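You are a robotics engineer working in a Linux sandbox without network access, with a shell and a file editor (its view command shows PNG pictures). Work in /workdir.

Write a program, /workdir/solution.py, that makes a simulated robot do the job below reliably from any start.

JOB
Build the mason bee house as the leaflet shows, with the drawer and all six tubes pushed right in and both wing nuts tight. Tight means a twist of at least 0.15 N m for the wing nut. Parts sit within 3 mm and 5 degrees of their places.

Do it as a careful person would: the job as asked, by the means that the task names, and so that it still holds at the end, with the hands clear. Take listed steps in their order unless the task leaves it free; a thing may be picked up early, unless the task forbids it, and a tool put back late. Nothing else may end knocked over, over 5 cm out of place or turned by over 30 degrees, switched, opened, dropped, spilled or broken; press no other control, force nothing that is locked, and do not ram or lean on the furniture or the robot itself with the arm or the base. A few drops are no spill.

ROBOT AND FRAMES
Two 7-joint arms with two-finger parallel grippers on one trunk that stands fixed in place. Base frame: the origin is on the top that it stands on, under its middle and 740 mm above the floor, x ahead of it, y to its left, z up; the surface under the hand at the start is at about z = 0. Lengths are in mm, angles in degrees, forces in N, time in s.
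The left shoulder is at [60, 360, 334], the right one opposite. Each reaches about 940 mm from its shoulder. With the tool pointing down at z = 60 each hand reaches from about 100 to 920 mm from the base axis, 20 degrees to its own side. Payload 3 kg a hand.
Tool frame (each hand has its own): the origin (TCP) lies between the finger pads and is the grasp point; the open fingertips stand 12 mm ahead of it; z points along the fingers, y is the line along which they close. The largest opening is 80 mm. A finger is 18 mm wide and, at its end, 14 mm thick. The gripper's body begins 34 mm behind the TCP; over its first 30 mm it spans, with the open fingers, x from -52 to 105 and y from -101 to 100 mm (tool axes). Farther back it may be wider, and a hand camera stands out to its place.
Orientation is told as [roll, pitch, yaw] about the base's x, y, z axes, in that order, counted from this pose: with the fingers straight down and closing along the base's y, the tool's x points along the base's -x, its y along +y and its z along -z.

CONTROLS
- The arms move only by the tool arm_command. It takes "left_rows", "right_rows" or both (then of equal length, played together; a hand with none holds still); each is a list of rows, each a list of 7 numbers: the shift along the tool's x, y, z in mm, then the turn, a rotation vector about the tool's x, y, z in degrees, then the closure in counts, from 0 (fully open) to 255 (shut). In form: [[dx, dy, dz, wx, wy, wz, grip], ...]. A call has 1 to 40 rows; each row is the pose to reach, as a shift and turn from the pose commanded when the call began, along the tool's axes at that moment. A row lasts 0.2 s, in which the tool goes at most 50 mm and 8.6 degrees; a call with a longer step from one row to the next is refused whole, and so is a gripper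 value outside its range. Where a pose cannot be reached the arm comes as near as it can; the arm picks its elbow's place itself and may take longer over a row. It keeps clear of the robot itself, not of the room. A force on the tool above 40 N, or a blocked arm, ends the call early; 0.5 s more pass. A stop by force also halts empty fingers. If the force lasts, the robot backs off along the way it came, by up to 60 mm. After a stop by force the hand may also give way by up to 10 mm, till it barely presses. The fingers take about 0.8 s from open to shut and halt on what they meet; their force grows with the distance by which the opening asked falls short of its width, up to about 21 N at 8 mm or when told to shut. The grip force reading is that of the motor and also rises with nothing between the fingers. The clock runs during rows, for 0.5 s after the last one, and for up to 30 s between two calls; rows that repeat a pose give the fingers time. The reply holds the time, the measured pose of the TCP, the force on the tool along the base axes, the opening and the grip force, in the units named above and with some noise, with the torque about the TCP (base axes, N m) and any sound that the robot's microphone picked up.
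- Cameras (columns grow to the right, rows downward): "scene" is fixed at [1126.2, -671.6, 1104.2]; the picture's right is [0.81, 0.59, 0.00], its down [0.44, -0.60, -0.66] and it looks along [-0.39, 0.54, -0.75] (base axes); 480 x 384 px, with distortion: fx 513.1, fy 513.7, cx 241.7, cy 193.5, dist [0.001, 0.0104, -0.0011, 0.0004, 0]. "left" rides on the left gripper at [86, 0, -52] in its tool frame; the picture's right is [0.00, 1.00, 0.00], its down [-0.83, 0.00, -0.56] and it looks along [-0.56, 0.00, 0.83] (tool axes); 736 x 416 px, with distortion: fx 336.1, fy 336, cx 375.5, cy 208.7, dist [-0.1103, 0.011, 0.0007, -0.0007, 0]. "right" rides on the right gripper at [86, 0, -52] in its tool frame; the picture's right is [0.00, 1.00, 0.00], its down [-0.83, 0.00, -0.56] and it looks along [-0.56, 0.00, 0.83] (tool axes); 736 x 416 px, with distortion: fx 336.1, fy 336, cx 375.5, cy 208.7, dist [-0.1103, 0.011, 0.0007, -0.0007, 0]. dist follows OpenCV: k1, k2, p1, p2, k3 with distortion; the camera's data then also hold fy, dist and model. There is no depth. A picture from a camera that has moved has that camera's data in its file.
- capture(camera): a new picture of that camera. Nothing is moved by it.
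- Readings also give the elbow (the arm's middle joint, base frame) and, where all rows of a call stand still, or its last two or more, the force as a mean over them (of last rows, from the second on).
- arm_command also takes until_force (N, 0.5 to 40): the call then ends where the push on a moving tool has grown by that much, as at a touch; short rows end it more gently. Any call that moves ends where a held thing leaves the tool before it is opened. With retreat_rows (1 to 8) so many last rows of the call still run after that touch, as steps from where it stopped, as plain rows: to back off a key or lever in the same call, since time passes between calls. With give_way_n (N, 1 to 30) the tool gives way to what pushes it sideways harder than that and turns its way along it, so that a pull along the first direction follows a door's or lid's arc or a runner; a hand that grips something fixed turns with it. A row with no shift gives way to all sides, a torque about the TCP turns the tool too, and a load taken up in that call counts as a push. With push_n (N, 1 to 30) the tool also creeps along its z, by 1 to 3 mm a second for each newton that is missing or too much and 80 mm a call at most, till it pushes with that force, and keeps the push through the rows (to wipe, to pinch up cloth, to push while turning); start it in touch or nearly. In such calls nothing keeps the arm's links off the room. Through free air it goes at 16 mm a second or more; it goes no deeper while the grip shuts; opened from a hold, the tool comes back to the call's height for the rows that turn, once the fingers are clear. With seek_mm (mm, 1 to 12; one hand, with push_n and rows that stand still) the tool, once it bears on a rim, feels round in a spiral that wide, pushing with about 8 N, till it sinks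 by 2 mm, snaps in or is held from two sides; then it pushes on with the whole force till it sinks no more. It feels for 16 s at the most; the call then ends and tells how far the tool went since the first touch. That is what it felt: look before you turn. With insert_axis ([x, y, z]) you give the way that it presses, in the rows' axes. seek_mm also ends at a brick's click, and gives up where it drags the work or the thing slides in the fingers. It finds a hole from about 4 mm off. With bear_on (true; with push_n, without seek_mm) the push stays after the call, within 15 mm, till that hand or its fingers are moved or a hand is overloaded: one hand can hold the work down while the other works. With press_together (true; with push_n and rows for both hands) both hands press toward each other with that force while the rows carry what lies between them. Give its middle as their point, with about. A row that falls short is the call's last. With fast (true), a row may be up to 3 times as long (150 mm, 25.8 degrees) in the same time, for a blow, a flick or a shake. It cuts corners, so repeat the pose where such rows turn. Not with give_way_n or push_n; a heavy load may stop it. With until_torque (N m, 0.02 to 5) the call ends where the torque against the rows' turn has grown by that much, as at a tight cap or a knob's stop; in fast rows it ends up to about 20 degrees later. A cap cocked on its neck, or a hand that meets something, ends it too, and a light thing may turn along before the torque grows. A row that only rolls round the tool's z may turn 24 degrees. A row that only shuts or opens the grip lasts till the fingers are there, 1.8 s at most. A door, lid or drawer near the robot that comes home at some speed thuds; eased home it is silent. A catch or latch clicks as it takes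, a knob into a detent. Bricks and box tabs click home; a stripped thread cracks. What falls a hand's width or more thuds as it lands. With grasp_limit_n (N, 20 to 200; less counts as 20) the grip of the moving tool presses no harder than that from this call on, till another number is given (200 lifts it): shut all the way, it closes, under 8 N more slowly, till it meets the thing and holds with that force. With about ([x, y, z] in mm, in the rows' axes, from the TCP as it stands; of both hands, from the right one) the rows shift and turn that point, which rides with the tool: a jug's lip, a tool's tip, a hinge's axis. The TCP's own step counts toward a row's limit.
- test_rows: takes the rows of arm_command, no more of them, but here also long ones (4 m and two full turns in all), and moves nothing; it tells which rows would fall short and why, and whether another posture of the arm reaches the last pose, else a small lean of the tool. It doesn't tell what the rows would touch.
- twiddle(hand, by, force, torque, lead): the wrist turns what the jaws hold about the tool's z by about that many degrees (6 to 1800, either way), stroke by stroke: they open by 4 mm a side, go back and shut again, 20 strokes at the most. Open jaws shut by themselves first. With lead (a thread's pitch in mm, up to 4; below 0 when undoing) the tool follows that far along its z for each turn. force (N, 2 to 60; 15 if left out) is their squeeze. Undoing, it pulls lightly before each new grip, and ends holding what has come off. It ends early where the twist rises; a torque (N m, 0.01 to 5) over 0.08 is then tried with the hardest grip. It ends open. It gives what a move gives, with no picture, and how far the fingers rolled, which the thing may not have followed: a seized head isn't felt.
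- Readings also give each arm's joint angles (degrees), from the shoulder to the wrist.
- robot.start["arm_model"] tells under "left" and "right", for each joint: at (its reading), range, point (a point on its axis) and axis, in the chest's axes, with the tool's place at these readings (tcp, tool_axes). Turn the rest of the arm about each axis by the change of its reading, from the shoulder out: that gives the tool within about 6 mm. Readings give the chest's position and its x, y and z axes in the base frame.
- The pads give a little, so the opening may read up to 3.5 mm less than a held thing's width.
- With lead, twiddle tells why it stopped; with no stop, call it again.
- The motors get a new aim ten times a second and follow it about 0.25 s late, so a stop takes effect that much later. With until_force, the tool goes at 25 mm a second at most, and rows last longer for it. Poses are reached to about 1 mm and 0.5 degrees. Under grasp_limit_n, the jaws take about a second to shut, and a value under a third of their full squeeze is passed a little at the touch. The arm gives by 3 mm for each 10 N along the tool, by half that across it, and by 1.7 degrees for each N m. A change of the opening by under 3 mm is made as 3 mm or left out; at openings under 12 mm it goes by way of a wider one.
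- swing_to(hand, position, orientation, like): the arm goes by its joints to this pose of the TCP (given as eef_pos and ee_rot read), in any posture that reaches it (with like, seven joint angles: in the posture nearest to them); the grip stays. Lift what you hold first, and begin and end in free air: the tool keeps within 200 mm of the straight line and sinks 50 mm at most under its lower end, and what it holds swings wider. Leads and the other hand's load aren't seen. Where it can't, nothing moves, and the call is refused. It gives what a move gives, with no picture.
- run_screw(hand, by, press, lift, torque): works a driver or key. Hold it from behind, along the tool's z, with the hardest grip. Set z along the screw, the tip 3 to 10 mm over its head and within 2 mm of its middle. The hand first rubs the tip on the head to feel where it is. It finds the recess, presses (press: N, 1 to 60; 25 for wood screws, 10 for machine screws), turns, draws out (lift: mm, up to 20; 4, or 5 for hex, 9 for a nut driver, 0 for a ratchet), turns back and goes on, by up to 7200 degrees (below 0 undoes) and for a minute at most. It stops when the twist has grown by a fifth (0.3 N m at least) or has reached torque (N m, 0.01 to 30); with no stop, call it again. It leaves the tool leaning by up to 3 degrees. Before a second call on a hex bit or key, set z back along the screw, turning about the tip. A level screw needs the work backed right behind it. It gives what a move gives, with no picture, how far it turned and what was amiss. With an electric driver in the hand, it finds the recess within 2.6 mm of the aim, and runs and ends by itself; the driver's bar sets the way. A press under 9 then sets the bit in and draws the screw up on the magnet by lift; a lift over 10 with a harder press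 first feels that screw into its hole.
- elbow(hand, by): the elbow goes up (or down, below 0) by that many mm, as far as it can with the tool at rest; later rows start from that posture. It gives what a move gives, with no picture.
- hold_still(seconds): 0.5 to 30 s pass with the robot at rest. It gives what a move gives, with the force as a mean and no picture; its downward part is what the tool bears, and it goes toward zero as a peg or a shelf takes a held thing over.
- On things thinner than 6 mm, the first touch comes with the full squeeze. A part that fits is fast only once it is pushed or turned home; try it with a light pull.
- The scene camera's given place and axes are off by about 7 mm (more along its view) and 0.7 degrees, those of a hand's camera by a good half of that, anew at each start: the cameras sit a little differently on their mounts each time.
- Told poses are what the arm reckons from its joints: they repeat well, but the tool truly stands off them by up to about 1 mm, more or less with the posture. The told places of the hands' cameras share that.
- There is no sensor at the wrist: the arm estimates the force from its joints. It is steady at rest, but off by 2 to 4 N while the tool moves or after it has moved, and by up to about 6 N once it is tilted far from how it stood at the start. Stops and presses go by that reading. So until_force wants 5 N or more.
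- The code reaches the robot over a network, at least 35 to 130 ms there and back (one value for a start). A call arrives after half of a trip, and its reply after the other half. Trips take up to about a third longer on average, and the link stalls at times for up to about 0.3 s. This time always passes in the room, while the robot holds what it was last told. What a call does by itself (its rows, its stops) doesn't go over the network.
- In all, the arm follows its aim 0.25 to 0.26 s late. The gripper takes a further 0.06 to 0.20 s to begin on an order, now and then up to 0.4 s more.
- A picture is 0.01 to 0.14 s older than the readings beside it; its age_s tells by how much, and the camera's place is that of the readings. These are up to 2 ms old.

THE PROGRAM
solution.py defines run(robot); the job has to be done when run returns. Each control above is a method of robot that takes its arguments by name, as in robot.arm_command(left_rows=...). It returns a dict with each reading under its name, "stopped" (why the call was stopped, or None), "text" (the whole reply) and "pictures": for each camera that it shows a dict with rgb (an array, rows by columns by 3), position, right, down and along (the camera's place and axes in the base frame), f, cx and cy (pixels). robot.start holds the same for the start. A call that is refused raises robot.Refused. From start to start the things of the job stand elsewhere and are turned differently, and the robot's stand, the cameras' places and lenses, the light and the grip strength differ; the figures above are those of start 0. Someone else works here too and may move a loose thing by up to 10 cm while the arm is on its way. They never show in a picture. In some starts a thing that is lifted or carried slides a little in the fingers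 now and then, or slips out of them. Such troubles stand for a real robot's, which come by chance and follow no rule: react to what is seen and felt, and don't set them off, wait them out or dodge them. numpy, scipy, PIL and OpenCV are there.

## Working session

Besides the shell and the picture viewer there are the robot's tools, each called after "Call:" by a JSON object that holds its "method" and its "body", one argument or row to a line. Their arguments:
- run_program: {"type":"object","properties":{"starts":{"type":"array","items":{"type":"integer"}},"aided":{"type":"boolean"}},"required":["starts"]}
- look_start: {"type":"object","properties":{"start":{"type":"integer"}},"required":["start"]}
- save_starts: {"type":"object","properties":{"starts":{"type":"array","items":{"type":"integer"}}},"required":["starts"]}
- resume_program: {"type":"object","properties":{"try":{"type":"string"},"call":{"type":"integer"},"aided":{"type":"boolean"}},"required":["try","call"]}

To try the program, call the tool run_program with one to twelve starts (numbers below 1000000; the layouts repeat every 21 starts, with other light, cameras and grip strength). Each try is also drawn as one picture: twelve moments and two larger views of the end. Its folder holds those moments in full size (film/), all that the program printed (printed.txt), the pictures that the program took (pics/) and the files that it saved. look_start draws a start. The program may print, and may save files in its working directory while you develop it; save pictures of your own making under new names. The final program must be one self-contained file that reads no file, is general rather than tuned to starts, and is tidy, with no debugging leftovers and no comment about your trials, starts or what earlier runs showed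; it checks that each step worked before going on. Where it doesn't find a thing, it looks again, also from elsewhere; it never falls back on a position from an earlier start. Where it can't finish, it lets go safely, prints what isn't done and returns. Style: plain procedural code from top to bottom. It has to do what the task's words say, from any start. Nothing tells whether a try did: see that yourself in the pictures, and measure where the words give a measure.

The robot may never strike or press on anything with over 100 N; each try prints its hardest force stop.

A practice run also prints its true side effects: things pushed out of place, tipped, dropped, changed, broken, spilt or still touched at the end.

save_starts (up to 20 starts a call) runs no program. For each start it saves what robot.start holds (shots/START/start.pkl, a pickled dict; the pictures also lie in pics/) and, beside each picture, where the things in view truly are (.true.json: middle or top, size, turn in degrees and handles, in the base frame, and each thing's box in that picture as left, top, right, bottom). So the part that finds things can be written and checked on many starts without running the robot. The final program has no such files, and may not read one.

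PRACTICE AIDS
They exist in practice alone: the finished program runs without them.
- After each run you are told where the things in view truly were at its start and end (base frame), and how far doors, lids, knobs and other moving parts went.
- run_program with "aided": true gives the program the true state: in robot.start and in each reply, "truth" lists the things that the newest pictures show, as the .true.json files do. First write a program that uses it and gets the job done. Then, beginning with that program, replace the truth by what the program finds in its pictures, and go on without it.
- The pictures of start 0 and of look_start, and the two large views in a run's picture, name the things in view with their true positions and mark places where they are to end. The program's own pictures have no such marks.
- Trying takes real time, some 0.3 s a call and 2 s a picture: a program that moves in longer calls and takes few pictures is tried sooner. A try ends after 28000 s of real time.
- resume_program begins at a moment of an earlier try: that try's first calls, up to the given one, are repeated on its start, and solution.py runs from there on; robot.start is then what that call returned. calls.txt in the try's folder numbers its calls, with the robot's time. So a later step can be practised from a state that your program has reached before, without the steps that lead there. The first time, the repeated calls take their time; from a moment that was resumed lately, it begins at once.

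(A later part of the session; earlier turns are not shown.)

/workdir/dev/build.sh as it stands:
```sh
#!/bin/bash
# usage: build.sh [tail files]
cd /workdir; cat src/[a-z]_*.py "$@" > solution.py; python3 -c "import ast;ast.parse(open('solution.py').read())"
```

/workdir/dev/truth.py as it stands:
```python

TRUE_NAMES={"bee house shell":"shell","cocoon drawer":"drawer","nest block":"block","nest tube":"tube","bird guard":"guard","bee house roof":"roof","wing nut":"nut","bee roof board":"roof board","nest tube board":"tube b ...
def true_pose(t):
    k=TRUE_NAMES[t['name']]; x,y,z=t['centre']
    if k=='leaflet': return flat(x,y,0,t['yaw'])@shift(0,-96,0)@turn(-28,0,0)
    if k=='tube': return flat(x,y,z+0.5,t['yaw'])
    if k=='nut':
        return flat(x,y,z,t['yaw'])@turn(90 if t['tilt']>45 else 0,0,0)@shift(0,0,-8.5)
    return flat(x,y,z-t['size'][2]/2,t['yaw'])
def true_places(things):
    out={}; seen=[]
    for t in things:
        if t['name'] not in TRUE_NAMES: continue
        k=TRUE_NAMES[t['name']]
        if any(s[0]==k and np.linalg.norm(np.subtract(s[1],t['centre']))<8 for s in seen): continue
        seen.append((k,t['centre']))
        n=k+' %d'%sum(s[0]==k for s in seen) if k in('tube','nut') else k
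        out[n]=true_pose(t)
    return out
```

```bash
cd /workdir && cat src/g_hand.py src/h_nuts.py src/z_run.py
```

```text
# ---------------------------------------------------------------- handling

def take(hand, name, grasp):
    """Takes hold of a thing, after a last look from just above it."""
    local, width, opening = grasp
    make_way(hand)
    open_to(hand, opening)
    if not travel(hand, raised(PLACE[name] @ local, 55)) or not still_there(look(hand), name):
        return False
    goal = PLACE[name] @ local
    settle(hand, raised(goal, 28))
    low = name in NUTS and lean_of(PLACE[name]) > 45
    if glide(hand, raised(goal, 2 * low), 4, until_force=12):
        if low:
            glide(hand, raised(goal, -4), 1, until_force=7)
        open_to(hand, 0)
        if width - 5 < gap_of(hand) < opening - 4:
            TAKEN[hand] = PLACE.pop(name), opening
            HELD[hand] = name, inverse(tool_of(hand)) @ TAKEN[hand][0]
            return True
        open_to(hand, opening)
    glide(hand, raised(goal, 55))
    return False


def carried(hand, pose):
    """The tool's pose that gives its load this pose."""
    return pose @ inverse(HELD[hand][1])


def let_go(hand, opening):
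    """Opens the fingers and lifts them clear."""
    name, grasp = HELD.pop(hand)
    put(name, tool_of(hand) @ grasp)
    open_to(hand, opening)
    tool = tool_of(hand)
    glide(hand, shift(*-25 * PLACE[name][:3, 1]) @ tool if name in TUBES else raised(tool, 45), 15)


def move(name, goal, hand, grasp, lift):
    """Lifts a thing a little and sets it down at another pose."""
    if not take(hand, name, grasp):
        return False
    inside = {part: PLACE.pop(part) for part in FITTED if name == "shell"}
    glide(hand, raised(tool_of(hand), lift + 3), 8)
    start, end = tool_of(hand), raised(carried(hand, goal), lift + 3)
    length, angle = apart(start, end)
    fine = play(hand, [between(start, end, share) for share in eased(int(max(length / 15, angle / 5)) + 2)])
    glide(hand, raised(tool_of(hand), -lift - 3), 4, until_force=15)
    PLACE.update(inside)
    let_go(hand, grasp[2])
    return still_there(look(hand), name) and fine


def arrange(name, need):
    """Moves a thing, if it has to be moved for a need to be met."""
    for spare in (6, 4, 3):
        if need(spare):
            return True
        plan = plan_place(name, need)
        if plan is None:
            return False
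        if not move(name, *plan) and not find_again(name):
            return False
    return bool(need(3))


def aim(hand):
    """Takes a look at the load and the shell. Tells whether both are about where they are thought to be."""
    view = look(hand)
    return still_held(view) and (HELD[hand][0] == "roof" or still_there(view, "shell"))


def bring(hand, name, home):
    """Takes the part in the hand along its way into the house, trying a little aside where it doesn't enter."""
    way = way_in(name)
    aside = np.cross((1, 0, 0), way) * (1.4 if way[1] else 0.8)
    if not travel(hand, carried(hand, on_way(name, home, -16))) or not aim(hand):
        return False
    for x, y in ((0, 0), (0, 0), (0, 1), (0, -1), (1, 0), (-1, 0), (0, 2), (0, -2)):
        nudge = shift(*aside * y + (x * np.linalg.norm(aside), 0, 0))
        settle(hand, carried(hand, on_way(name, home, -5) @ nudge))
        if not aim(hand):
            return False
        settle(hand, carried(hand, on_way(name, home, -4) @ nudge))
        if glide(hand, carried(hand, on_way(name, home, 8) @ nudge), 1.6, until_force=7) and aim(hand):
            if apply(inverse(on_way(name, home, 0)), (tool_of(hand) @ HELD[hand][1])[:3, 3]) @ way > 5:
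                end = PLACE["shell"] @ home @ shift(*WAYS[kind_of(name)][1]) @ between(np.eye(4), nudge, 0.5)
                glide(hand, carried(hand, end), 5, until_force=12)
                return apart(tool_of(hand), carried(hand, end))[0] < 8
        glide(hand, shift(*-12 * on_way(name, home, 0)[:3, :3] @ way) @ tool_of(hand), 4)
        if not holds(hand) or not aim(hand):
            return False
    return False


def holds(hand):
    """Whether the hand still has its load. If not, it is noted as lying below, and the hand goes up."""
    if hand in HELD and gap_of(hand) < 1.5:
        name, grasp = HELD.pop(hand)
        pose = tool_of(hand) @ grasp
        roofed = "roof" in FITTED and (np.abs(apply(inverse(PLACE["roof"]), pose[:3, 3])[:2]) < 95).all()
        put(name, flat(*pose[:2, 3], PLACE["roof"][2, 3] + 10 if roofed else ground_at(pose[:3, 3]), yaw_of(pose)))
        glide(hand, raised(tool_of(hand), 80), 15)
    return hand in HELD


def put_back(hand):
    """Sets a load that the hand still has down where it was taken."""
    if holds(hand):
        pose, opening = TAKEN[hand]
        travel(hand, carried(hand, raised(pose, 30)))
        if holds(hand):
            glide(hand, raised(tool_of(hand), -31), 3, until_force=8)
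            let_go(hand, opening)


def build_in(name, home):
    """Takes a part and brings it into the house. Gives the hand that did it, or None."""
    for _ in range(5):
        if not any(arrange(thing, lambda spare: plan_part(name, home, max(spare - 4, 2))) for thing in (name, "shell")):
            return None
        hand, grasp, PLACE[name] = plan_part(name, home, 9) or plan_part(name, home) or plan_part(name, home, 2)
        if name == "roof" and not check_house(hand):
            return None
        if take(hand, name, grasp):
            glide(hand, raised(tool_of(hand), 30), 8)
            for _ in range(3):
                if holds(hand) and still_held(look(hand)) and bring(hand, name, home):
                    let_go(hand, grasp[2])
                    if kind_of(name) not in PUSHES or still_there(look(hand), name):
                        return hand
                order("hold_still", seconds=1)
                if not holds(hand) or not park(hand) or not check_house(other(hand)):
                    break
            put_back(hand)
        if hand in HELD or not find_again(name):
            return None
    return None


def back_up(hand, home, postures):
    """Sets a hand's shut fingers behind the shell, if there is room for that."""
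    pose = plan_backing(hand, home, postures)
    if pose is not None:
        open_to(hand, 0)
        if travel(hand, pose @ shift(0, 0, -25)):
            HOLDING.add(hand)
            glide(hand, pose, 5, until_force=8)


def release(hand):
    if hand in HOLDING:
        glide(hand, tool_of(hand) @ shift(0, 0, -35), 8)
        HOLDING.remove(hand)


def push_in(hand, name, home, force):
    """Pushes a part in with shut fingers; for a firm push the other hand backs the house. Gives how far short it stays."""
    plan = plan_push(name, home, (hand, other(hand))) or plan_push(name, home, spare=2)
    if plan is None:
        return None
    hand, goal = plan
    way = (PLACE["shell"] @ home)[:3, 1]
    out = max((PLACE["shell"] @ home)[:3, 3] @ way - PLACE[name][:3, 3] @ way, 0)
    open_to(hand, 0)
    if not travel(hand, shift(*-way * (out + 10)) @ goal):
        return None
    if force > 15:
        back_up(other(hand), home, [joints_of(hand), solve(hand, goal, spare=2)])
    glide(hand, shift(*way * (1.5 + 0.75 * force * busy(other(hand)))) @ goal, 2, until_force=force)
    view = look(hand)
    PLACE[name] = PLACE["shell"] @ home
    seen = still_there(view, "shell")
    short = PUSHES[kind_of(name)][0][1] - apply(inverse(PLACE["shell"] @ home) @ view["tool"], FINGER_EDGE[:3, 3])[1]
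    PLACE[name] = PLACE["shell"] @ home @ shift(0, -max(short, 0), 0)
    glide(hand, shift(*-way * 25) @ tool_of(hand), 8)
    release(other(hand))
    return short if seen and (force <= 15 or check_house(hand)) else None


def press_down(hand, name, force):
    """Presses on the top of a part with shut fingers."""
    top = PLACE[name] @ shift(0, 0, shape_of(name)["high"][2] + 12)
    for heading in range(0, 360, 45):
        pose = top @ aimed(heading, 0)
        if passable(hand, [raised(pose, 30), raised(pose, 2)], 0, (name,)):
            open_to(hand, 0)
            if travel(hand, raised(pose, 15)):
                glide(hand, raised(pose, -25), 2, until_force=force)
                glide(hand, raised(tool_of(hand), 40))
            return


def seat(hand, name, home):
    """Brings a part in the house home and checks that, by where the push on it ends or by sight."""
    for force in (12, 24, 30):
        if kind_of(name) in PUSHES:
            short = push_in(hand, name, home, force)
        else:
            if force > 15:
                press_down(hand, name, force)
            view = check_house(hand)
            short = view and short_of_home(view, name, home)
        if short is None:
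            check_house(hand)
        elif short < (1.3 if kind_of(name) in PUSHES else 2.5):
            FITTED[name] = home if kind_of(name) in PUSHES else inverse(PLACE["shell"]) @ PLACE[name]
            put("shell", PLACE["shell"])
            return True
    return False


def install(name, home):
    hand = build_in(name, home)
    return bool(hand) and seat(hand, name, home)


# ---------------------------------------------------------------- the wing nuts

def clear_for(name):
    """Moves a nut to where it can be taken and stood up once the roof is on."""
    return ((name in PLACE or find_again(name))
            and arrange(name, lambda spare: once_in({"roof": HOMES["roof"]}, plan_standing, name, spare)))


def stand_up(name):
    """Stands a nut on the roof."""
    plan = plan_standing(name)
    if plan is None or not take(plan[0], name, plan[1]):
        return
    hand, grasp, goal = plan
    ledge = inverse(PLACE["roof"]) @ goal
    glide(hand, raised(tool_of(hand), 45), 8)
    if holds(hand) and travel(hand, carried(hand, raised(goal, 30))) and holds(hand):
        if still_there(look(hand), "roof"):
            goal = carried(hand, PLACE["roof"] @ ledge)
            settle(hand, raised(goal, 5))
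            glide(hand, raised(goal, -0.5), 1.5, until_force=6)
            let_go(hand, grasp[2])
    put_back(hand)


def steady(hand, pose):
    """Presses down on the roof with shut fingers, and keeps pressing."""
    open_to(hand, 0)
    if not travel(hand, raised(pose, 25)):
        return False
    HOLDING.add(hand)
    glide(hand, raised(pose, 5), 10)
    glide(hand, raised(pose, -4), 1.5, until_force=6)
    down = -tool_of(hand)[2, :3]
    return order("arm_command", **{hand + "_rows": [[0, 0, 0, 0, 0, 0, GRIP[hand]]] * 8},
                 push_n=15, insert_axis=down.tolist(), bear_on=True)


def roll(hand, angle, step=12, **options):
    """Turns the tool about its own axis."""
    rows = [[0, 0, 0, 0, 0, float(angle * share), GRIP[hand]] for share in eased(int(abs(angle) / step) + 2)]
    return order("arm_command", **{hand + "_rows": rows}, **options)


def rolled(hand, start):
    """How far the tool has turned about its own axis from a pose: -90 to 270 degrees."""
    return wrap(yaw_of(inverse(start) @ tool_of(hand)) - 90) + 90


def over(hand, start, stud, height):
    """The tool's pose, turned like the start, that has the held nut's base at a height above a stud's foot."""
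    pose = start.copy()
    pose[:3, 3] = apply(stud, (0, 0, height)) - start[:3, :3] @ HELD[hand][1][:3, 3]
    return pose


def aim_nut(hand, stud):
    """Takes a look at the nut in the hand and at the roof. Gives the stud's pose, or None."""
    view = look(hand)
    if not still_held(view, (0.3, 2, 3, 0.1, 0.1, 3)) or not still_there(view, "roof"):
        return None
    return fit([view], "stud", PLACE["roof"] @ stud, (1, 1, 0.05, 0.1, 0.1, 1), (5, 3, 2, 2))[0]


def set_on(hand, stud, start, rest):
    """Sets the nut in the hand on a stud and gives it the first half turn, while the other hand steadies the house."""
    roof = PLACE["roof"]
    if not travel(hand, over(hand, start, roof @ stud, 35)) or aim_nut(hand, stud) is None:
        return False
    if not steady(other(hand), PLACE["roof"] @ inverse(roof) @ rest):
        return False
    settle(hand, over(hand, start, PLACE["roof"] @ stud, 19))
    seen = aim_nut(hand, stud)
    if seen is None:
        return False
    settle(hand, over(hand, start, seen, 13))
    glide(hand, over(hand, start, seen, 5), 1, until_force=5)
    if (tool_of(hand) @ HELD[hand][1])[2, 3] - seen[2, 3] > 8:
        order("arm_command", **{hand + "_rows": [[0, 0, 0, 0, 0, 0, GRIP[hand]]] * 2}, push_n=6, seek_mm=4)
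    roll(hand, 180, push_n=5)
    name, grasp = HELD.pop(hand)
    put(name, tool_of(hand) @ grasp)
    open_to(hand, 42)
    return True


def seen_on(hand, name, stud, start, height):
    """Looks at a stud from two sides with open fingers. Tells whether the nut is on it, below this height."""
    views = []
    for angle in (180, 0):
        roll(hand, angle - rolled(hand, start), 20)
        views.append(look(hand))
    foot = apply(PLACE["roof"], stud[:3, 3])
    return (nut_at(views, name, foot, 3, range(-2, 10)) and lean_of(PLACE[name]) < 5
            and PLACE[name][2, 3] - foot[2] < height)


def twist_of(hand):
    """The torque against a turn to the right about the tool's axis."""
    return -tool_of(hand)[:3, 2] @ ROBOT["now"][hand + "_wrist_torque"]


def stroke(hand, start):
    """Turns a nut on by half a turn. Tells whether it came tight: the twist stays high, or its wings pry the fingers."""
    open_to(hand, 0)
    loose, careful, strain = gap_of(hand), 0, 0
    for _ in range(35):
        left = 180 - rolled(hand, start)
        if left < 3:
            break
        if careful or twist_of(hand) > 0.3:
            roll(hand, min(6, left))
            careful, strain = max(careful - 1, 0), strain + max(twist_of(hand) - 0.25, 0)
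        elif not roll(hand, left, until_torque=0.3):
            careful = 6
        if strain > 1 or gap_of(hand) > loose + 1.2:
            return True
    return False


def turn_down(hand, name, stud, start):
    """Turns a nut that sits on a stud down till it is tight."""
    if not seen_on(hand, name, stud, start, 9):
        return False
    start, top = start.copy(), apply(PLACE["roof"], stud[:3, 3])[2]
    for count in range(18):
        start[:3, 3] = *PLACE[name][:2, 3], top + max(15, 19 - count / 2)
        glide(hand, start)
        tight = stroke(hand, start)
        open_to(hand, 42)
        if tight:
            return seen_on(hand, name, stud, start, 2)
        roll(hand, -rolled(hand, start), 20)
    return False


def plan_screwing(name, stud):
    """A hand and a grasp for an upright nut, where the turning starts and where the other hand rests, or None."""
    for spare in (7, 2) if lean_of(PLACE[name]) < 45 else ():
        for hand, grasp, _ in takings(name, hub_grasps(name)):
            plan = plan_turning(stud, hand, spare)
            if plan:
                return hand, grasp, *plan
    return None


def screw_on(name, stud):
    """Screws a nut on a stud and tightens it. A lying nut is first stood on the roof."""
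    for _ in range(7):
        if not find_again(name):
            return False
        plan = plan_screwing(name, stud)
        if plan is None:
            if not clear_for(name):
                return False
            stand_up(name)
            continue
        hand, grasp, start, rest = plan
        if not take(hand, name, grasp):
            continue
        glide(hand, raised(tool_of(hand), 45), 8)
        tight = gap_of(hand) < 15 and set_on(hand, stud, start, rest) and turn_down(hand, name, stud, start)
        glide(hand, raised(tool_of(hand), 40), 10)
        release(other(hand))
        if tight:
            FITTED[name] = FITTED["roof"] @ stud @ turn(0, 0, yaw_of(PLACE[name]) - yaw_of(PLACE["roof"]))
            return check_house(hand)
        put_back(hand)
    return False


# ---------------------------------------------------------------- the job

def start_up(robot):
    for table in (ROBOT, WHITE, PLACE, HELD, TAKEN, FITTED, HOLDING):
        table.clear()
    ROBOT.update(robot=robot, now=robot.start)
    for hand in HANDS:
        ROBOT[hand] = read_arm(robot.start, hand)
        ROBOT[hand]["parked"] = solve(hand, PARKED[hand])
        GRIP[hand], MOUNT[hand] = 0, np.eye(4)


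def fit_drawer():
    arrange("drawer", lambda spare: any(takings("drawer", GRASPS["drawer"])))
    arrange("shell", drawer_goes_in)
    return install("drawer", HOMES["drawer"])


def drawer_home():
    """Sees that the drawer is still home, and pushes it back if it has crept out."""
    hand = hands_for("drawer")[0]
    view = check_house(hand)
    short = view and short_of_home(view, "drawer", HOMES["drawer"])
    return short is not None and short < 1.3 or seat(hand, "drawer", FITTED.pop("drawer"))


def step(name):
    """Does the leaflet's step for a part."""
    if name == "drawer":
        return fit_drawer()
    if name == "block":
        arrange("shell", rest_goes_in)
    if name in TUBES:
        return install(name, FITTED["block"] @ TUBE_HOMES[TUBES.index(name)])
    if name in NUTS:
        return screw_on(name, STUDS[NUTS.index(name)])
    if name == "roof":
        for nut in NUTS:
            clear_for(nut)
    return install(name, HOMES[name])


def run(robot):
    start_up(robot)
    parts = ["drawer", "block", *TUBES, "guard", "roof", *NUTS]
    if survey():
        while parts and step(parts[0]):
            parts.pop(0)
        if "drawer" in FITTED and not drawer_home():
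            parts.insert(0, "drawer")
    for hand in HANDS:
        release(hand)
        put_back(hand)
    for hand in HANDS:
        park(hand)
    print("Not done: " + ", ".join(parts) if parts else "The bee house is built.")
```

```bash
cd /workdir && dev/build.sh dev/hooks.py dev/main.py && echo built && cat dev/lib.py dev/ed.py
```

```text
built
import sys,pickle,glob,json,time
sys.path.insert(0,'/workdir/dev')
from sheet import sheet
for f in sorted(glob.glob('/workdir/src/[a-z]_*.py')): exec(compile(open(f).read(),f,'exec'))
def load(run):
    L=pickle.load(open(f'/workdir/runs/{run}/log.pkl','rb'))
    for l in L:
        l['picture']['rgb']=cv2.imdecode(l['png'],1)
    return L
def views_of(L):
    out=[]
    for l in L:
        v=make_view(l['hand'],l['picture'],l['tool'],l['gap']); v['rgb']=l['picture']['rgb']; out.append(v)
    return out
for h in HANDS: MOUNT[h]=np.eye(4)
def show(p): return f"({p[0,3]:.1f},{p[1,3]:.1f},{p[2,3]:.1f}|{' '.join(f'{a:.1f}' for a in Rotation.from_matrix(p[:3,:3]).as_euler('xyz',degrees=True))})"
exec(open('/workdir/dev/truth.py').read())
def truth(start):
    th=[]
    for f in glob.glob(f'/workdir/shots/{start%21}/pics/*.true.json'): th+=json.load(open(f))['things']
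    return true_places(th)
def draw(v,poses,scale=1,crop=None,col=(255,0,255)):
    im=cv2.resize(v['rgb'],None,fx=scale,fy=scale,interpolation=cv2.INTER_CUBIC) if scale!=1 else v['rgb'].copy()
    for n,p in poses.items():
        pts,_=shown_edges(v,n,p)
        for x,y in (project(v,pts)+0.5)*scale-0.5:
            cv2.circle(im,(int(round(x)),int(round(y))),0 if scale<2 else 1,col,-1)
    if crop is not None:
        x,y,w,h=[int(c*scale) for c in crop]; x=max(0,min(x,im.shape[1]-w)); y=max(0,min(y,im.shape[0]-h)); im=im[y:y+h,x:x+w]
    return im
def setup(start):
    st=pickle.load(open(f'/workdir/shots/{start}/start.pkl','rb'))
    ROBOT['now']=dict(st); PLACE.clear(); FITTED.clear(); HELD.clear()
    for h,s in zip(HANDS,(1,-1)):
        ROBOT[h]=read_arm(st,h); ROBOT[h]['parked']=ROBOT['now'][h+'_joint angles']=solve(h,PARKED[h])
    PLACE.update(truth(start))
    PLACE.setdefault('leaflet',flat(280,0,0,90)@RECLINED)
    if 'tube board' not in PLACE:
        c=np.mean([middle_of(n) for n in TUBES],0); PLACE['tube board']=flat(*c[:2],0,yaw_of(PLACE['tube 1']))@shift(0,88,0)
    PLACE['rack']=PLACE['tube board']
def ctx(l):
    PLACE.clear(); PLACE.update(l['place']); HELD.clear(); HELD.update(l['held']); MOUNT.update(l['mount']); WHITE.update(l['white']); FITTED.clear(); FITTED.update(l['fitted'])
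def over(L,i,names=None,**k):
    l=L[i]; ctx(l); v=views_of([l])[0]; P={n:p for n,p in PLACE.items() if n not in BOARDS+('leaflet','rack') and (names is None or n in names)}
    if l['hand'] in HELD: n,g=HELD[l['hand']]; P[n]=l['tool']@g
    return draw(v,P,**k)
def state(run,i):
    """log + arms of a run, with the state at view i"""
    L=load(run); st=pickle.loads(list(pickle.load(open(f'/workdir/runs/{run}/states.pkl','rb')).values())[0])
    setup(0); ROBOT.update(st[-2]); ctx(L[i]); h=L[i]['hand']
    for k in HANDS: ROBOT['now'][k+'_joint angles']=ROBOT[k]['parked']
    ROBOT['now'][h+'_joint angles']=solve(h,L[i]['tool'],spare=0); ROBOT['now'][h+'_finger_gap']=L[i]['gap']
    return L
def sub(p,a,b):
    s=open(p).read(); assert s.count(a)==1,(p,a[:60],s.count(a)); open(p,'w').write(s.replace(a,b))
def cut(p,a,b,new=''):
    s=open(p).read(); i=s.index(a); j=s.index(b,i) if b else len(s); open(p,'w').write(s[:i]+new+s[j:]); return s[i:j]
A,B,C,D,P,F,G,H,Z=['/workdir/src/'+n+'.py' for n in 'a_base b_arm c_eye d_find e_plan f_look g_hand h_nuts z_run'.split()]
```

Call:
{"method": "run_program", "body": {
  "starts": [31,44,46,47]
}}

```text
start 31: the program ran to its end; ended at 1313 s after 867 calls; force stops 0; side effects: none; picture: runs/038_start31/film.png
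truly, at the start (base frame, mm): bee house shell middle [478.0, -36.0, 78.0], turned 93.0 degrees; cocoon drawer middle [665.0, 136.0, 21.0], turned -109.0 degrees; nest block middle [399.0, -319.0, 50.0], turned -56.0 degrees; nest tube middle [633.0, -355.0, 22.0], turned 90.0 degrees; nest tube middle [633.0, -323.0, 22.0], turned 90.0 degrees; nest tube middle [633.0, -291.0, 22.0], turned 90.0 degrees; nest tube middle [633.0, -259.0, 22.0], turned 90.0 degrees; nest tube middle [633.0, -227.0, 22.0], turned 90.0 degrees; nest tube middle [633.0, -195.0, 22.0], turned 90.0 degrees; bird guard middle [595.0, 310.0, 52.0], turned 180.0 degrees; bee house roof middle [484.0, 185.0, 22.0], turned 90.0 degrees; wing nut middle [550.0, -142.0, 7.0], turned 7.0 degrees; wing nut middle [406.0, -196.0, 15.0], turned -39.0 degrees; bee roof board middle [545.0, 210.0, 13.0], turned 90.0 degrees; nest tube board middle [545.0, -275.0, 11.0], turned 90.0 degrees; bee house leaflet middle [199.0, 55.0, 133.0], turned 92.0 degrees
truly, at the end (base frame, mm): bee house shell middle [484.0, -10.0, 78.0], turned 14.0 degrees; cocoon drawer middle [496.0, -61.0, 25.0], turned 14.0 degrees; nest block middle [480.0, 10.0, 90.0], turned 14.0 degrees; nest tube middle [450.0, -12.0, 65.0], turned 15.0 degrees; nest tube middle [482.0, -4.0, 65.0], turned 14.0 degrees; nest tube middle [516.0, 4.0, 65.0], turned 15.0 degrees; bird guard middle [502.0, -78.0, 92.0], turned -166.0 degrees; bee house roof middle [484.0, -15.0, 150.0], turned 14.0 degrees; wing nut middle [547.0, -147.0, 7.0], turned 14.0 degrees; wing nut middle [404.0, -195.0, 15.0], turned -39.0 degrees; kitchen scale middle [280.0, 700.0, 169.0], turned -90.0 degrees
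Not done: roof, nut 1, nut 2 cpu 113

start 44: the program ran to its end; ended at 1418 s after 943 calls; force stops 0; side effects: none; picture: runs/038_start44/film.png
truly, at the start (base frame, mm): bee house shell middle [483.0, -67.0, 78.0], turned 94.0 degrees; cocoon drawer middle [675.0, 80.0, 21.0], turned 13.0 degrees; nest block middle [407.0, -352.0, 50.0], turned -37.0 degrees; nest tube middle [633.0, -405.0, 22.0], turned 90.0 degrees; nest tube middle [633.0, -373.0, 22.0], turned 90.0 degrees; nest tube middle [633.0, -341.0, 22.0], turned 90.0 degrees; nest tube middle [633.0, -309.0, 22.0], turned 90.0 degrees; nest tube middle [633.0, -277.0, 22.0], turned 90.0 degrees; nest tube middle [633.0, -245.0, 22.0], turned 90.0 degrees; bird guard middle [595.0, 260.0, 52.0], turned 180.0 degrees; bee house roof middle [484.0, 135.0, 22.0], turned 90.0 degrees; wing nut middle [487.0, -240.0, 15.0], turned 93.0 degrees; wing nut middle [386.0, -234.0, 7.0], turned 117.0 degrees; bee roof board middle [545.0, 160.0, 13.0], turned 90.0 degrees; nest tube board middle [545.0, -325.0, 11.0], turned 90.0 degrees
truly, at the end (base frame, mm): bee house shell middle [485.0, -62.0, 78.0], turned 2.0 degrees; cocoon drawer middle [487.0, -115.0, 25.0], turned 2.0 degrees; nest block middle [485.0, -42.0, 90.0], turned 2.0 degrees; nest tube middle [451.0, -57.0, 65.0], turned 3.0 degrees; nest tube middle [485.0, -56.0, 65.0], turned 2.0 degrees; nest tube middle [520.0, -55.0, 65.0], turned 2.0 degrees; bird guard middle [487.0, -133.0, 92.0], turned -178.0 degrees; bee house roof middle [485.0, -68.0, 150.0], turned 2.0 degrees; wing nut middle [492.0, -247.0, 15.0], turned 38.0 degrees; wing nut middle [425.0, -270.0, 15.0], turned 122.0 degrees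; kitchen scale middle [280.0, 650.0, 169.0], turned -90.0 degrees
Not done: roof, nut 1, nut 2 cpu 107

start 46: the program ran to its end; ended at 637 s after 451 calls; force stops 0; side effects: none; picture: runs/038_start46/film.png
truly, at the start (base frame, mm): bee house shell middle [522.0, 69.0, 78.0], turned 96.0 degrees; cocoon drawer middle [649.0, 275.0, 21.0], turned 90.0 degrees; nest block middle [397.0, -260.0, 50.0], turned -66.0 degrees; nest tube middle [633.0, -255.0, 22.0], turned 90.0 degrees; nest tube middle [633.0, -223.0, 22.0], turned 90.0 degrees; nest tube middle [633.0, -191.0, 22.0], turned 90.0 degrees; nest tube middle [633.0, -159.0, 22.0], turned 90.0 degrees; nest tube middle [633.0, -127.0, 22.0], turned 90.0 degrees; nest tube middle [633.0, -95.0, 22.0], turned 90.0 degrees; bird guard middle [595.0, 410.0, 52.0], turned -180.0 degrees; bee house roof middle [484.0, 285.0, 22.0], turned 90.0 degrees; wing nut middle [500.0, -105.0, 16.0], turned 90.0 degrees; wing nut middle [443.0, -112.0, 15.0], turned -124.0 degrees; bee roof board middle [545.0, 310.0, 13.0], turned 90.0 degrees; nest tube board middle [545.0, -175.0, 11.0], turned 90.0 degrees; bee house leaflet middle [206.0, -6.0, 133.0], turned 88.0 degrees
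truly, at the end (base frame, mm): bee house shell middle [509.0, 114.0, 78.0], turned -1.0 degrees; cocoon drawer middle [508.0, 61.0, 25.0], turned 0.0 degrees; nest block middle [509.0, 135.0, 90.0], turned -1.0 degrees; nest tube middle [475.0, 121.0, 65.0], turned 0.0 degrees; nest tube middle [509.0, 120.0, 65.0], turned -1.0 degrees; nest tube middle [544.0, 120.0, 65.0], turned 179.0 degrees; nest tube middle [313.0, -451.0, 7.0], turned 90.0 degrees; nest tube middle [639.0, -118.0, 22.0], turned 89.0 degrees; nest tube middle [640.0, -86.0, 22.0], turned 89.0 degrees; bird guard middle [597.0, 415.0, 52.0], turned 179.0 degrees; bee house roof middle [485.0, 292.0, 22.0], turned 89.0 degrees; wing nut middle [506.0, -93.0, 16.0], turned 89.0 degrees; wing nut middle [450.0, -98.0, 15.0], turned -125.0 degrees
Not done: tube 4, tube 5, tube 6, guard, roof, nut 1, nut 2 cpu 159

start 47: the program ran to its end; ended at 915 s after 671 calls; force stops 0; side effects: none; picture: runs/038_start47/film.png
truly, at the start (base frame, mm): bee house shell middle [468.0, 43.0, 78.0], turned -105.0 degrees; cocoon drawer middle [629.0, 288.0, 21.0], turned -62.0 degrees; nest block middle [373.0, -244.0, 49.0], turned -112.0 degrees; nest tube middle [633.0, -255.0, 22.0], turned 90.0 degrees; nest tube middle [633.0, -223.0, 22.0], turned 90.0 degrees; nest tube middle [633.0, -191.0, 22.0], turned 90.0 degrees; nest tube middle [633.0, -159.0, 22.0], turned 90.0 degrees; nest tube middle [633.0, -127.0, 22.0], turned 90.0 degrees; nest tube middle [633.0, -95.0, 22.0], turned 90.0 degrees; bird guard middle [559.0, 409.0, 52.0], turned 180.0 degrees; bee house roof middle [448.0, 284.0, 22.0], turned 90.0 degrees; wing nut middle [500.0, -105.0, 16.0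], turned 90.0 degrees; wing nut middle [429.0, -83.0, 15.0], turned -18.0 degrees; bee roof board middle [509.0, 309.0, 13.0], turned 90.0 degrees; nest tube board middle [545.0, -175.0, 11.0], turned 90.0 degrees
truly, at the end (base frame, mm): bee house shell middle [518.0, 76.0, 78.0], turned -15.0 degrees; cocoon drawer middle [506.0, 24.0, 25.0], turned -15.0 degrees; nest block middle [524.0, 95.0, 90.0], turned -15.0 degrees; nest tube middle [487.0, 90.0, 65.0], turned -15.0 degrees; nest tube middle [520.0, 81.0, 65.0], turned -15.0 degrees; nest tube middle [552.0, 71.0, 65.0], turned 165.0 degrees; nest tube middle [487.0, 90.0, 95.0], turned 166.0 degrees; nest tube middle [520.0, 81.0, 95.0], turned -15.0 degrees; nest tube middle [554.0, 73.0, 95.0], turned -15.0 degrees; bird guard middle [501.0, 7.0, 92.0], turned 165.0 degrees; bee house roof middle [516.0, 71.0, 150.0], turned -14.0 degrees; wing nut middle [500.0, -105.0, 16.0], turned 90.0 degrees; wing nut middle [428.0, -82.0, 15.0], turned -19.0 degrees; kitchen scale middle [280.0, 800.0, 169.0], turned -90.0 degrees
Not done: roof, nut 1, nut 2 cpu 71
```

```bash
cd /workdir; cat runs/038_start47/full.txt | cut -c1-170 | tail -n 150
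```

```text
  v20 shell (-0.4,0.1,-0.0|-0.1 0.2 0.2) 0.71
push_in(left,drawer) = 1.3 c125
backing right False
  v21 shell (0.3,2.2,-0.1|-0.1 -0.2 -0.1) 0.74
  v22 shell (-0.1,0.1,0.1|0.1 0.1 0.1) 0.75
push_in(left,drawer) = 1.1 c134
MARK drawer call=134 t=214.5
plan_place shell (519.5,61.5,-1.0|-0.2 0.1 -74.9) -> (512.5,59.8,0.0|0.0 0.0 -14.9) left lift 7 4s
  v23 shell (0.7,-1.0,0.2|0.2 -0.1 -0.0) 0.89
  v24 shell (1.9,0.7,-0.5|0.2 -0.4 0.2) 0.91
move(shell,left) -> True c153
  v25 block (-0.2,0.4,0.5|-0.1 0.0 0.0) 0.93
  v26 held block (-0.2,0.0,0.2|-0.1 0.0 0.3) 0.90
  v27 held block (0.1,-0.8,-12.0|-0.5 -0.1 0.1) 0.86
  v27 shell (-0.4,-0.0,0.3|-0.3 0.2 0.0) 0.87
  v28 held block (0.0,-0.0,0.0|-0.1 -0.0 0.0) 0.88
  v28 shell (0.1,0.0,0.1|-0.1 0.0 -0.1) 0.87
  v29 held block (-0.0,-0.0,-0.0|0.0 0.0 -0.0) 0.86
  v29 shell (-0.5,-0.4,0.1|-0.0 0.1 0.2) 0.84
bring(right,block) -> True c192
  v30 shell (-0.2,0.7,0.2|0.4 -0.2 0.0) 0.87
short_of_home(block) = 0.8 c198
MARK block call=198 t=304.0
  v31 tube 1 (-0.3,-0.5,-0.0|0.0 -0.0 0.0) 0.88
  v32 held tube 1 (0.1,-0.7,-0.9|0.1 0.0 -0.3) 0.98
  v33 held tube 1 (-0.1,-0.4,0.1|0.8 0.0 -0.0) 0.98
  v33 shell (0.7,0.0,-0.2|0.1 0.0 -0.2) 0.86
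  v34 held tube 1 (-0.0,0.1,0.5|0.5 0.0 0.1) 0.96
  v34 shell (0.2,0.0,-0.2|0.1 -0.6 0.0) 0.80
  v35 held tube 1 (-0.1,0.2,0.7|0.5 0.0 0.0) 0.92
  v35 shell (0.3,2.6,0.1|-0.0 0.1 -0.9) 0.76
  v36 held tube 1 (-0.0,0.1,-0.1|-0.2 0.0 0.1) 0.93
  v36 shell (-0.1,0.3,-0.1|-0.1 -0.2 0.0) 0.82
  v37 held tube 1 (0.0,-0.2,0.3|0.6 0.0 -0.0) 0.94
  v37 shell (0.2,-0.3,-0.3|-0.0 -0.1 0.0) 0.78
  v38 held tube 1 (-0.0,0.1,0.6|0.5 0.0 0.0) 0.89
  v38 shell (-0.3,-0.0,0.2|0.0 0.4 0.1) 0.85
bring(right,tube 1) -> True c256
  v39 tube 1 (-0.1,1.2,-0.0|0.1 -0.0 0.1) 0.85
  v40 shell (0.2,0.0,-0.2|-0.1 0.3 -0.1) 0.68
push_in(right,tube 1) = -0.7 c266
MARK tube 1 call=266 t=384.1
  v41 tube 2 (-0.6,-1.4,-0.2|-0.0 -0.0 0.1) 0.76
  v42 held tube 2 (0.1,-0.1,-1.6|0.4 0.0 -0.2) 0.97
  v43 held tube 2 (-0.1,0.1,0.4|0.3 0.0 0.0) 0.95
  v43 shell (-0.5,0.2,-0.2|0.3 -0.3 0.2) 0.76
  v44 held tube 2 (-0.0,-0.2,-0.1|0.3 0.0 0.0) 0.98
  v44 shell (0.1,0.0,0.1|-0.0 0.1 -0.1) 0.73
  v45 held tube 2 (-0.0,0.1,0.4|0.2 0.0 0.0) 0.97
  v45 shell (0.2,-0.1,-0.0|-0.0 0.1 -0.0) 0.75
bring(right,tube 2) -> True c306
  v46 tube 2 (0.1,0.6,0.0|0.0 0.0 0.1) 0.83
  v47 shell (0.1,0.2,-0.0|-0.2 0.0 -0.1) 0.81
push_in(right,tube 2) = -0.4 c316
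MARK tube 2 call=316 t=449.1
  v48 tube 3 (0.2,0.8,-0.4|-0.1 0.0 0.2) 0.74
  v49 held tube 3 (-0.2,0.1,-1.1|0.4 0.0 -0.2) 0.97
  v50 held tube 3 (-0.0,-0.5,-0.3|0.9 0.0 0.0) 0.94
  v50 shell (-0.6,0.3,0.1|0.2 -0.1 0.0) 0.81
  v51 held tube 3 (-0.0,-0.1,-0.0|0.2 0.0 0.0) 0.95
  v51 shell (-0.2,-0.0,-0.1|-0.1 0.2 0.1) 0.82
  v52 held tube 3 (-0.0,0.0,0.4|0.3 0.0 0.0) 0.93
  v52 shell (0.5,-0.0,-0.0|-0.1 0.5 0.2) 0.75
bring(right,tube 3) -> True c356
  v53 tube 3 (0.1,1.2,-0.1|0.1 0.0 -0.0) 0.79
  v54 shell (1.2,1.6,0.2|0.3 -0.1 -0.8) 0.59
push_in(right,tube 3) = -0.4 c366
MARK tube 3 call=366 t=518.8
  v55 tube 4 (0.1,1.8,0.0|0.0 0.0 0.1) 0.81
  v56 held tube 4 (-0.3,-0.2,-1.2|-0.4 0.0 -0.3) 0.95
  v57 held tube 4 (-0.0,-0.5,0.0|1.1 -0.0 0.1) 0.97
  v57 shell (-0.9,1.1,0.2|0.0 -0.7 1.0) 0.75
  v58 held tube 4 (-0.1,-0.5,-0.1|0.7 0.0 0.1) 0.92
  v58 shell (0.3,-0.4,-0.0|-0.1 -0.1 -0.2) 0.76
  v59 held tube 4 (-0.1,-0.2,0.3|0.7 -0.0 0.1) 0.97
  v59 shell (-0.5,3.9,0.1|-0.1 -0.2 -1.2) 0.76
  v60 held tube 4 (-0.0,-0.3,0.0|0.6 0.0 -0.0) 0.95
  v60 shell (0.1,0.4,-0.5|0.2 0.1 0.2) 0.73
  v61 held tube 4 (-0.0,0.2,-0.0|-0.3 0.0 0.0) 0.95
  v61 shell (0.2,-0.3,0.0|-0.0 -0.1 -0.1) 0.77
  v62 held tube 4 (-0.1,0.2,1.2|1.0 -0.0 0.1) 0.93
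  v62 shell (-0.0,0.5,0.0|-0.1 -0.1 -0.1) 0.77
bring(right,tube 4) -> True c426
  v63 tube 4 (0.5,0.7,0.1|0.0 0.0 -0.0) 0.81
  v64 shell (-0.1,0.3,0.9|-0.1 0.5 -0.1) 0.77
push_in(right,tube 4) = -1.0 c436
MARK tube 4 call=436 t=607.8
  v65 tube 5 (-0.6,-0.3,-0.1|0.0 0.0 -0.1) 0.90
  v66 held tube 5 (0.1,-0.7,-1.4|0.4 0.0 -0.4) 0.96
  v67 held tube 5 (-0.1,-0.2,0.1|0.4 0.0 0.1) 0.96
  v67 shell (-0.7,0.2,-0.6|0.2 0.0 0.1) 0.78
  v68 held tube 5 (-0.0,-0.1,0.0|0.2 0.0 0.0) 0.93
  v68 shell (0.2,-0.3,-0.1|0.0 0.2 -0.1) 0.81
  v69 held tube 5 (0.0,0.0,0.6|0.6 0.0 -0.0) 0.94
  v69 shell (-0.2,0.1,-0.1|-0.1 0.1 0.0) 0.90
bring(right,tube 5) -> True c476
  v70 tube 5 (0.2,1.3,-0.0|0.1 -0.0 0.1) 0.85
  v71 shell (0.1,-0.1,0.6|-0.1 0.3 -0.1) 0.78
push_in(right,tube 5) = -0.7 c486
MARK tube 5 call=486 t=672.6
  v72 tube 6 (-0.5,-0.8,-0.0|0.0 0.0 -0.1) 0.88
  v73 held tube 6 (0.6,-0.6,-1.8|0.3 0.0 -0.1) 0.96
  v74 held tube 6 (-0.0,-0.0,0.4|0.5 0.0 0.0) 0.98
  v74 shell (0.0,0.2,-0.5|0.1 -0.2 0.2) 0.78
  v75 held tube 6 (0.0,-0.1,0.1|0.3 0.0 -0.0) 0.97
  v75 shell (-0.5,-0.1,-0.3|-0.1 0.2 0.0) 0.77
  v76 held tube 6 (0.1,0.1,0.1|-0.1 0.0 -0.1) 0.94
  v76 shell (0.6,5.4,0.0|-0.1 0.0 1.6) 0.74
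  v77 held tube 6 (-0.0,-0.0,-0.1|-0.1 0.0 0.0) 0.97
  v77 shell (-0.3,0.2,-0.1|0.0 -0.2 0.1) 0.73
  v78 held tube 6 (0.0,-0.0,0.1|0.1 0.0 -0.0) 0.97
  v78 shell (0.0,-0.3,-0.1|-0.0 0.3 0.0) 0.77
  v79 held tube 6 (-0.1,-0.1,-0.1|0.0 0.0 0.1) 0.94
  v79 shell (0.4,0.5,0.3|0.2 -0.4 -0.2) 0.83
bring(right,tube 6) -> True c546
  v80 tube 6 (-0.3,1.3,-0.1|0.1 0.0 -0.2) 0.87
  v81 shell (0.4,0.4,0.7|-0.2 -0.2 0.2) 0.79
push_in(right,tube 6) = -1.2 c556
MARK tube 6 call=556 t=756.8
  v82 guard (-0.8,-0.4,-0.1|0.0 -0.1 -0.6) 0.98
  v83 held guard (-1.5,0.0,-1.9|0.1 0.5 -0.0) 0.98
  v84 held guard (0.2,0.0,-0.6|-0.0 -0.2 -0.0) 0.98
  v84 shell (-0.9,0.5,-0.4|0.3 0.1 -0.2) 0.87
  v85 held guard (1.0,0.0,-0.4|0.0 -0.9 0.1) 0.96
  v85 shell (0.1,0.3,-0.3|-0.0 0.1 0.1) 0.89
  v86 held guard (-0.2,0.0,0.5|-0.1 0.1 -0.1) 0.88
  v86 shell (-0.2,-0.5,-0.2|-0.1 -0.0 -0.1) 0.93
bring(left,guard) -> True c596
  v87 shell (1.2,-0.1,0.4|-0.2 -0.1 0.4) 0.84
short_of_home(guard) = 0.8 c601
MARK guard call=601 t=817.8
  v88 shell (-0.5,-0.3,-0.1|-0.0 0.0 0.1) 0.80
  v89 roof (0.6,0.1,0.1|0.1 0.5 -0.0) 0.84
  v90 held roof (0.7,-0.1,0.6|-0.1 -0.4 0.0) 0.78
  v91 held roof (-0.1,-0.2,-9.3|0.0 0.3 0.1) 0.76
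  v92 held roof (-0.0,0.1,0.0|0.0 -0.0 -0.0) 0.74
  v93 held roof (0.0,0.1,-0.0|0.0 0.1 -0.0) 0.76
bring(left,roof) -> True c644
  v94 shell (0.6,0.9,-0.4|0.3 -0.1 -0.2) 0.81
short_of_home(roof) = 3.1 c649
  STOP c654 left [517.5, 71.0, 175.4] F[-1.1, 0.8, 1.2]  the force on the tool changed by 
press_down(left,roof) -> False c655
  v95 shell (0.0,0.5,-0.3|0.4 -0.1 -0.0) 0.85
short_of_home(roof) = 4.3 c658
  STOP c663 left [517.1, 71.1, 175.6] F[-0.2, 0.7, 1.6]  the force on the tool changed by 
press_down(left,roof) -> False c664
  v96 shell (0.1,-0.2,-0.2|-0.1 -0.0 0.1) 0.78
short_of_home(roof) = 4.3 c667
  v97 shell (0.2,0.2,-0.3|0.1 0.1 -0.4) 0.82
short_of_home(drawer) = 0.7 c670
```

```bash
cd /workdir && for s in 31 44; do echo == $s; grep -n "MARK\|plan_place\|STOP\|False\|DROP\|LOST\|push_in\|short_of" runs/038_start$s/full.txt | cut -c1-150 | tail -n 45; done; tail -n 40 runs/038_start46/full.txt | cut -c1-170
```

```text
== 31
76:MARK tube 3 call=314 t=519.9
94:push_in(right,tube 4) = -1.4 c380
95:MARK tube 4 call=380 t=597.9
107:push_in(right,tube 5) = -1.3 c426
108:MARK tube 5 call=426 t=657.3
111:  STOP c445 right [572.5, -195.6, 280.3] F[-0.5, -0.6, -2.3] None
121:push_in(right,tube 6) = -1.8 c483
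122:MARK tube 6 call=483 t=747.2
133:short_of_home(guard) = 1.8 c528
134:MARK guard call=528 t=805.1
142:  v84 shell LOST(0.0,0.0,0.0|0.0 0.0 0.0) 0.00
143:find(shell) -> False c578
144:find(shell) -> False c620
145:find_again(shell) -> False c620
146:check_house(left) -> False c620
147:  v97 shell LOST(0.0,0.0,0.0|0.0 0.0 0.0) 0.00
148:find(shell) -> False c626
149:find(shell) -> False c666
150:find_again(shell) -> False c666
151:check_house(left) -> False c666
152:  STOP c669 left [485.4, -15.8, 176.3] F[2.4, -1.3, 3.2]  the force on the tool changed by 
153:press_down(left,roof) -> False c670
154:  v110 shell LOST(0.0,0.0,0.0|0.0 0.0 0.0) 0.00
155:find(shell) -> False c676
156:find(shell) -> False c718
157:find_again(shell) -> False c718
158:check_house(left) -> False c718
159:  v123 shell LOST(0.0,0.0,0.0|0.0 0.0 0.0) 0.00
160:find(shell) -> False c724
161:find(shell) -> False c764
162:find_again(shell) -> False c764
163:check_house(left) -> False c764
164:  STOP c767 left [485.2, -16.1, 176.2] F[0.9, 0.5, 0.4]  the force on the tool changed by 
165:press_down(left,roof) -> False c768
166:  v136 shell LOST(0.0,0.0,0.0|0.0 0.0 0.0) 0.00
167:find(shell) -> False c774
168:find(shell) -> False c815
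169:find_again(shell) -> False c815
170:check_house(left) -> False c815
171:  v149 shell LOST(0.0,0.0,0.0|0.0 0.0 0.0) 0.00
172:find(shell) -> False c821
173:find(shell) -> False c863
174:find_again(shell) -> False c863
175:check_house(left) -> False c863
177:short_of_home(drawer) = 0.8 c866
== 44
140:plan_place nut 1 (478.6,-240.8,15.2|90.4 -2.6 94.2) -> (481.8,-238.6,15.2|90.4 -2.6 34.2) right lift 7 2s
141:  v82 nut 1 LOST(0.0,0.0,0.0|0.0 0.0 0.0) 0.49
142:take(right,nut 1) -> False c549
143:move(nut 1,right) -> False c549
146:plan_place nut 1 (478.5,-239.2,14.7|89.6 8.0 95.2) -> (481.8,-238.6,14.7|89.6 8.0 35.2) right lift 7 2s
148:  STOP c569 right [486.6, -238.1, 20.4] F[1.2, 0.2, 0.2]  the force on the tool changed by 
149:  v86 nut 1 LOST(0.0,0.0,0.0|0.0 0.0 0.0) 0.38
150:move(nut 1,right) -> False c577
153:plan_place nut 2 (378.7,-238.7,7.1|87.5 14.7 121.4) -> (413.8,-272.6,15.1|87.5 14.7 121.4) right lift 16 2s
155:  STOP c598 right [385.4, -234.9, 20.3] F[-0.3, 2.8, 0.1]  the force on the tool changed by 
165:  v97 shell LOST(0.0,0.0,0.0|0.0 0.0 0.0) 0.00
166:find(shell) -> False c657
167:find(shell) -> False c698
168:find_again(shell) -> False c698
169:check_house(left) -> False c698
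170:  v110 shell LOST(0.0,0.0,0.0|0.0 0.0 0.0) 0.00
171:find(shell) -> False c704
172:find(shell) -> False c744
173:find_again(shell) -> False c744
174:check_house(left) -> False c744
175:  STOP c747 left [485.5, -68.7, 176.2] F[0.0, 1.1, 1.0]  the force on the tool changed by 
176:press_down(left,roof) -> False c748
177:  v123 shell LOST(0.0,0.0,0.0|0.0 0.0 0.0) 0.00
178:find(shell) -> False c754
179:find(shell) -> False c795
180:find_again(shell) -> False c795
181:check_house(left) -> False c795
182:  v136 shell LOST(0.0,0.0,0.0|0.0 0.0 0.0) 0.00
183:find(shell) -> False c801
184:find(shell) -> False c842
185:find_again(shell) -> False c842
186:check_house(left) -> False c842
187:  STOP c845 left [485.6, -69.0, 176.2] F[-1.2, 0.8, 1.0]  the force on the tool changed by 
188:press_down(left,roof) -> False c846
189:  v149 shell LOST(0.0,0.0,0.0|0.0 0.0 0.0) 0.00
190:find(shell) -> False c852
191:find(shell) -> False c893
192:find_again(shell) -> False c893
193:check_house(left) -> False c893
194:  v162 shell LOST(0.0,0.0,0.0|0.0 0.0 0.0) 0.00
195:find(shell) -> False c899
196:find(shell) -> False c939
197:find_again(shell) -> False c939
198:check_house(left) -> False c939
200:short_of_home(drawer) = 0.3 c942
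  v61 shell (0.1,-0.4,-0.0|-0.0 0.0 -0.0) 0.81
  STOP c389 right [504.9, -77.0, 109.4] F[-1.6, 0.0, 3.5]  the arm was blocked (hand on some
  STOP c390 right [506.8, -77.2, 110.0] F[-0.7, -2.1, 4.1]  the arm was blocked (hand on some
  STOP c391 right [506.5, -83.3, 110.1] F[-1.0, -1.4, 2.8]  the arm was blocked; the commande
  v62 held tube 4 (-0.1,0.2,-0.1|-0.1 -0.0 -0.4) 0.79
  v62 shell (0.0,0.0,-0.1|0.0 0.0 0.1) 0.83
  STOP c394 right [507.5, -83.5, 110.4] F[0.6, -1.9, 3.8]  the arm was blocked (hand on some
  v63 held tube 4 (0.1,-0.2,-0.0|-0.0 0.0 0.3) 0.83
  v63 shell (-0.3,-0.1,-0.1|0.0 0.0 0.0) 0.79
  STOP c397 right [509.2, -83.3, 110.4] F[-1.9, -1.2, 3.4]  the arm was blocked (hand on some
  STOP c398 right [509.8, -82.0, 111.0] F[-0.4, -1.3, 3.9]  the arm was blocked (hand on some
  STOP c399 right [509.4, -85.2, 111.1] F[-1.0, -1.2, 2.9]  the arm was blocked; the commande
  v64 held tube 4 (-0.1,0.6,0.3|-0.3 0.0 -0.2) 0.82
  v64 shell (0.2,0.3,0.2|0.0 -0.0 -0.0) 0.81
  STOP c402 right [510.7, -84.9, 110.7] F[-0.7, -0.7, 3.1]  the arm was blocked (hand on some
  v65 held tube 4 (-0.0,-0.7,-0.1|0.2 -0.0 -0.1) 0.83
  v65 shell (-0.1,-0.3,-0.0|0.0 -0.0 0.1) 0.82
  STOP c405 right [512.0, -85.0, 111.2] F[-1.3, -1.1, 1.9]  the arm was blocked (hand on some
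  STOP c406 right [512.8, -84.8, 111.3] F[-0.4, -1.8, 2.4]  the arm was blocked (hand on some
  STOP c407 right [513.1, -88.1, 111.1] F[-1.5, -1.2, 2.9]  the arm was blocked; the commande
  v66 held tube 4 (-0.0,-1.4,0.6|-0.2 0.0 0.1) 0.82
  v66 shell (-0.2,0.0,-0.4|-0.0 0.0 -0.0) 0.82
bring(right,tube 4) -> False c409
  v67 shell (0.6,-0.2,0.1|0.1 -0.1 0.0) 0.87
  v68 held tube 4 (0.2,3.9,-1.6|0.2 0.0 -0.2) 0.90
travel(right) -> False c417
bring(right,tube 4) -> False c417
  v69 shell (0.2,0.3,0.4|0.1 0.0 0.0) 0.89
  v70 held tube 4 (0.1,0.4,-0.1|0.1 0.0 -0.1) 0.87
travel(right) -> False c424
bring(right,tube 4) -> False c424
  v71 shell (-0.1,-0.3,-0.1|-0.0 -0.1 -0.0) 0.89
travel(right) -> False c429
find_again(tube 4) -> True c446
plan_place tube 4 (313.5,-450.5,6.4|-0.0 0.0 90.3) -> None 71s
arrange(tube 4) -> False c446
plan_place shell (509.3,114.1,0.2|-0.0 -0.1 -0.5) -> None 33s
arrange(shell) -> False c446
  v75 shell (-0.2,0.0,-0.3|0.0 -0.0 0.1) 0.87
short_of_home(drawer) = 0.6 c450
```

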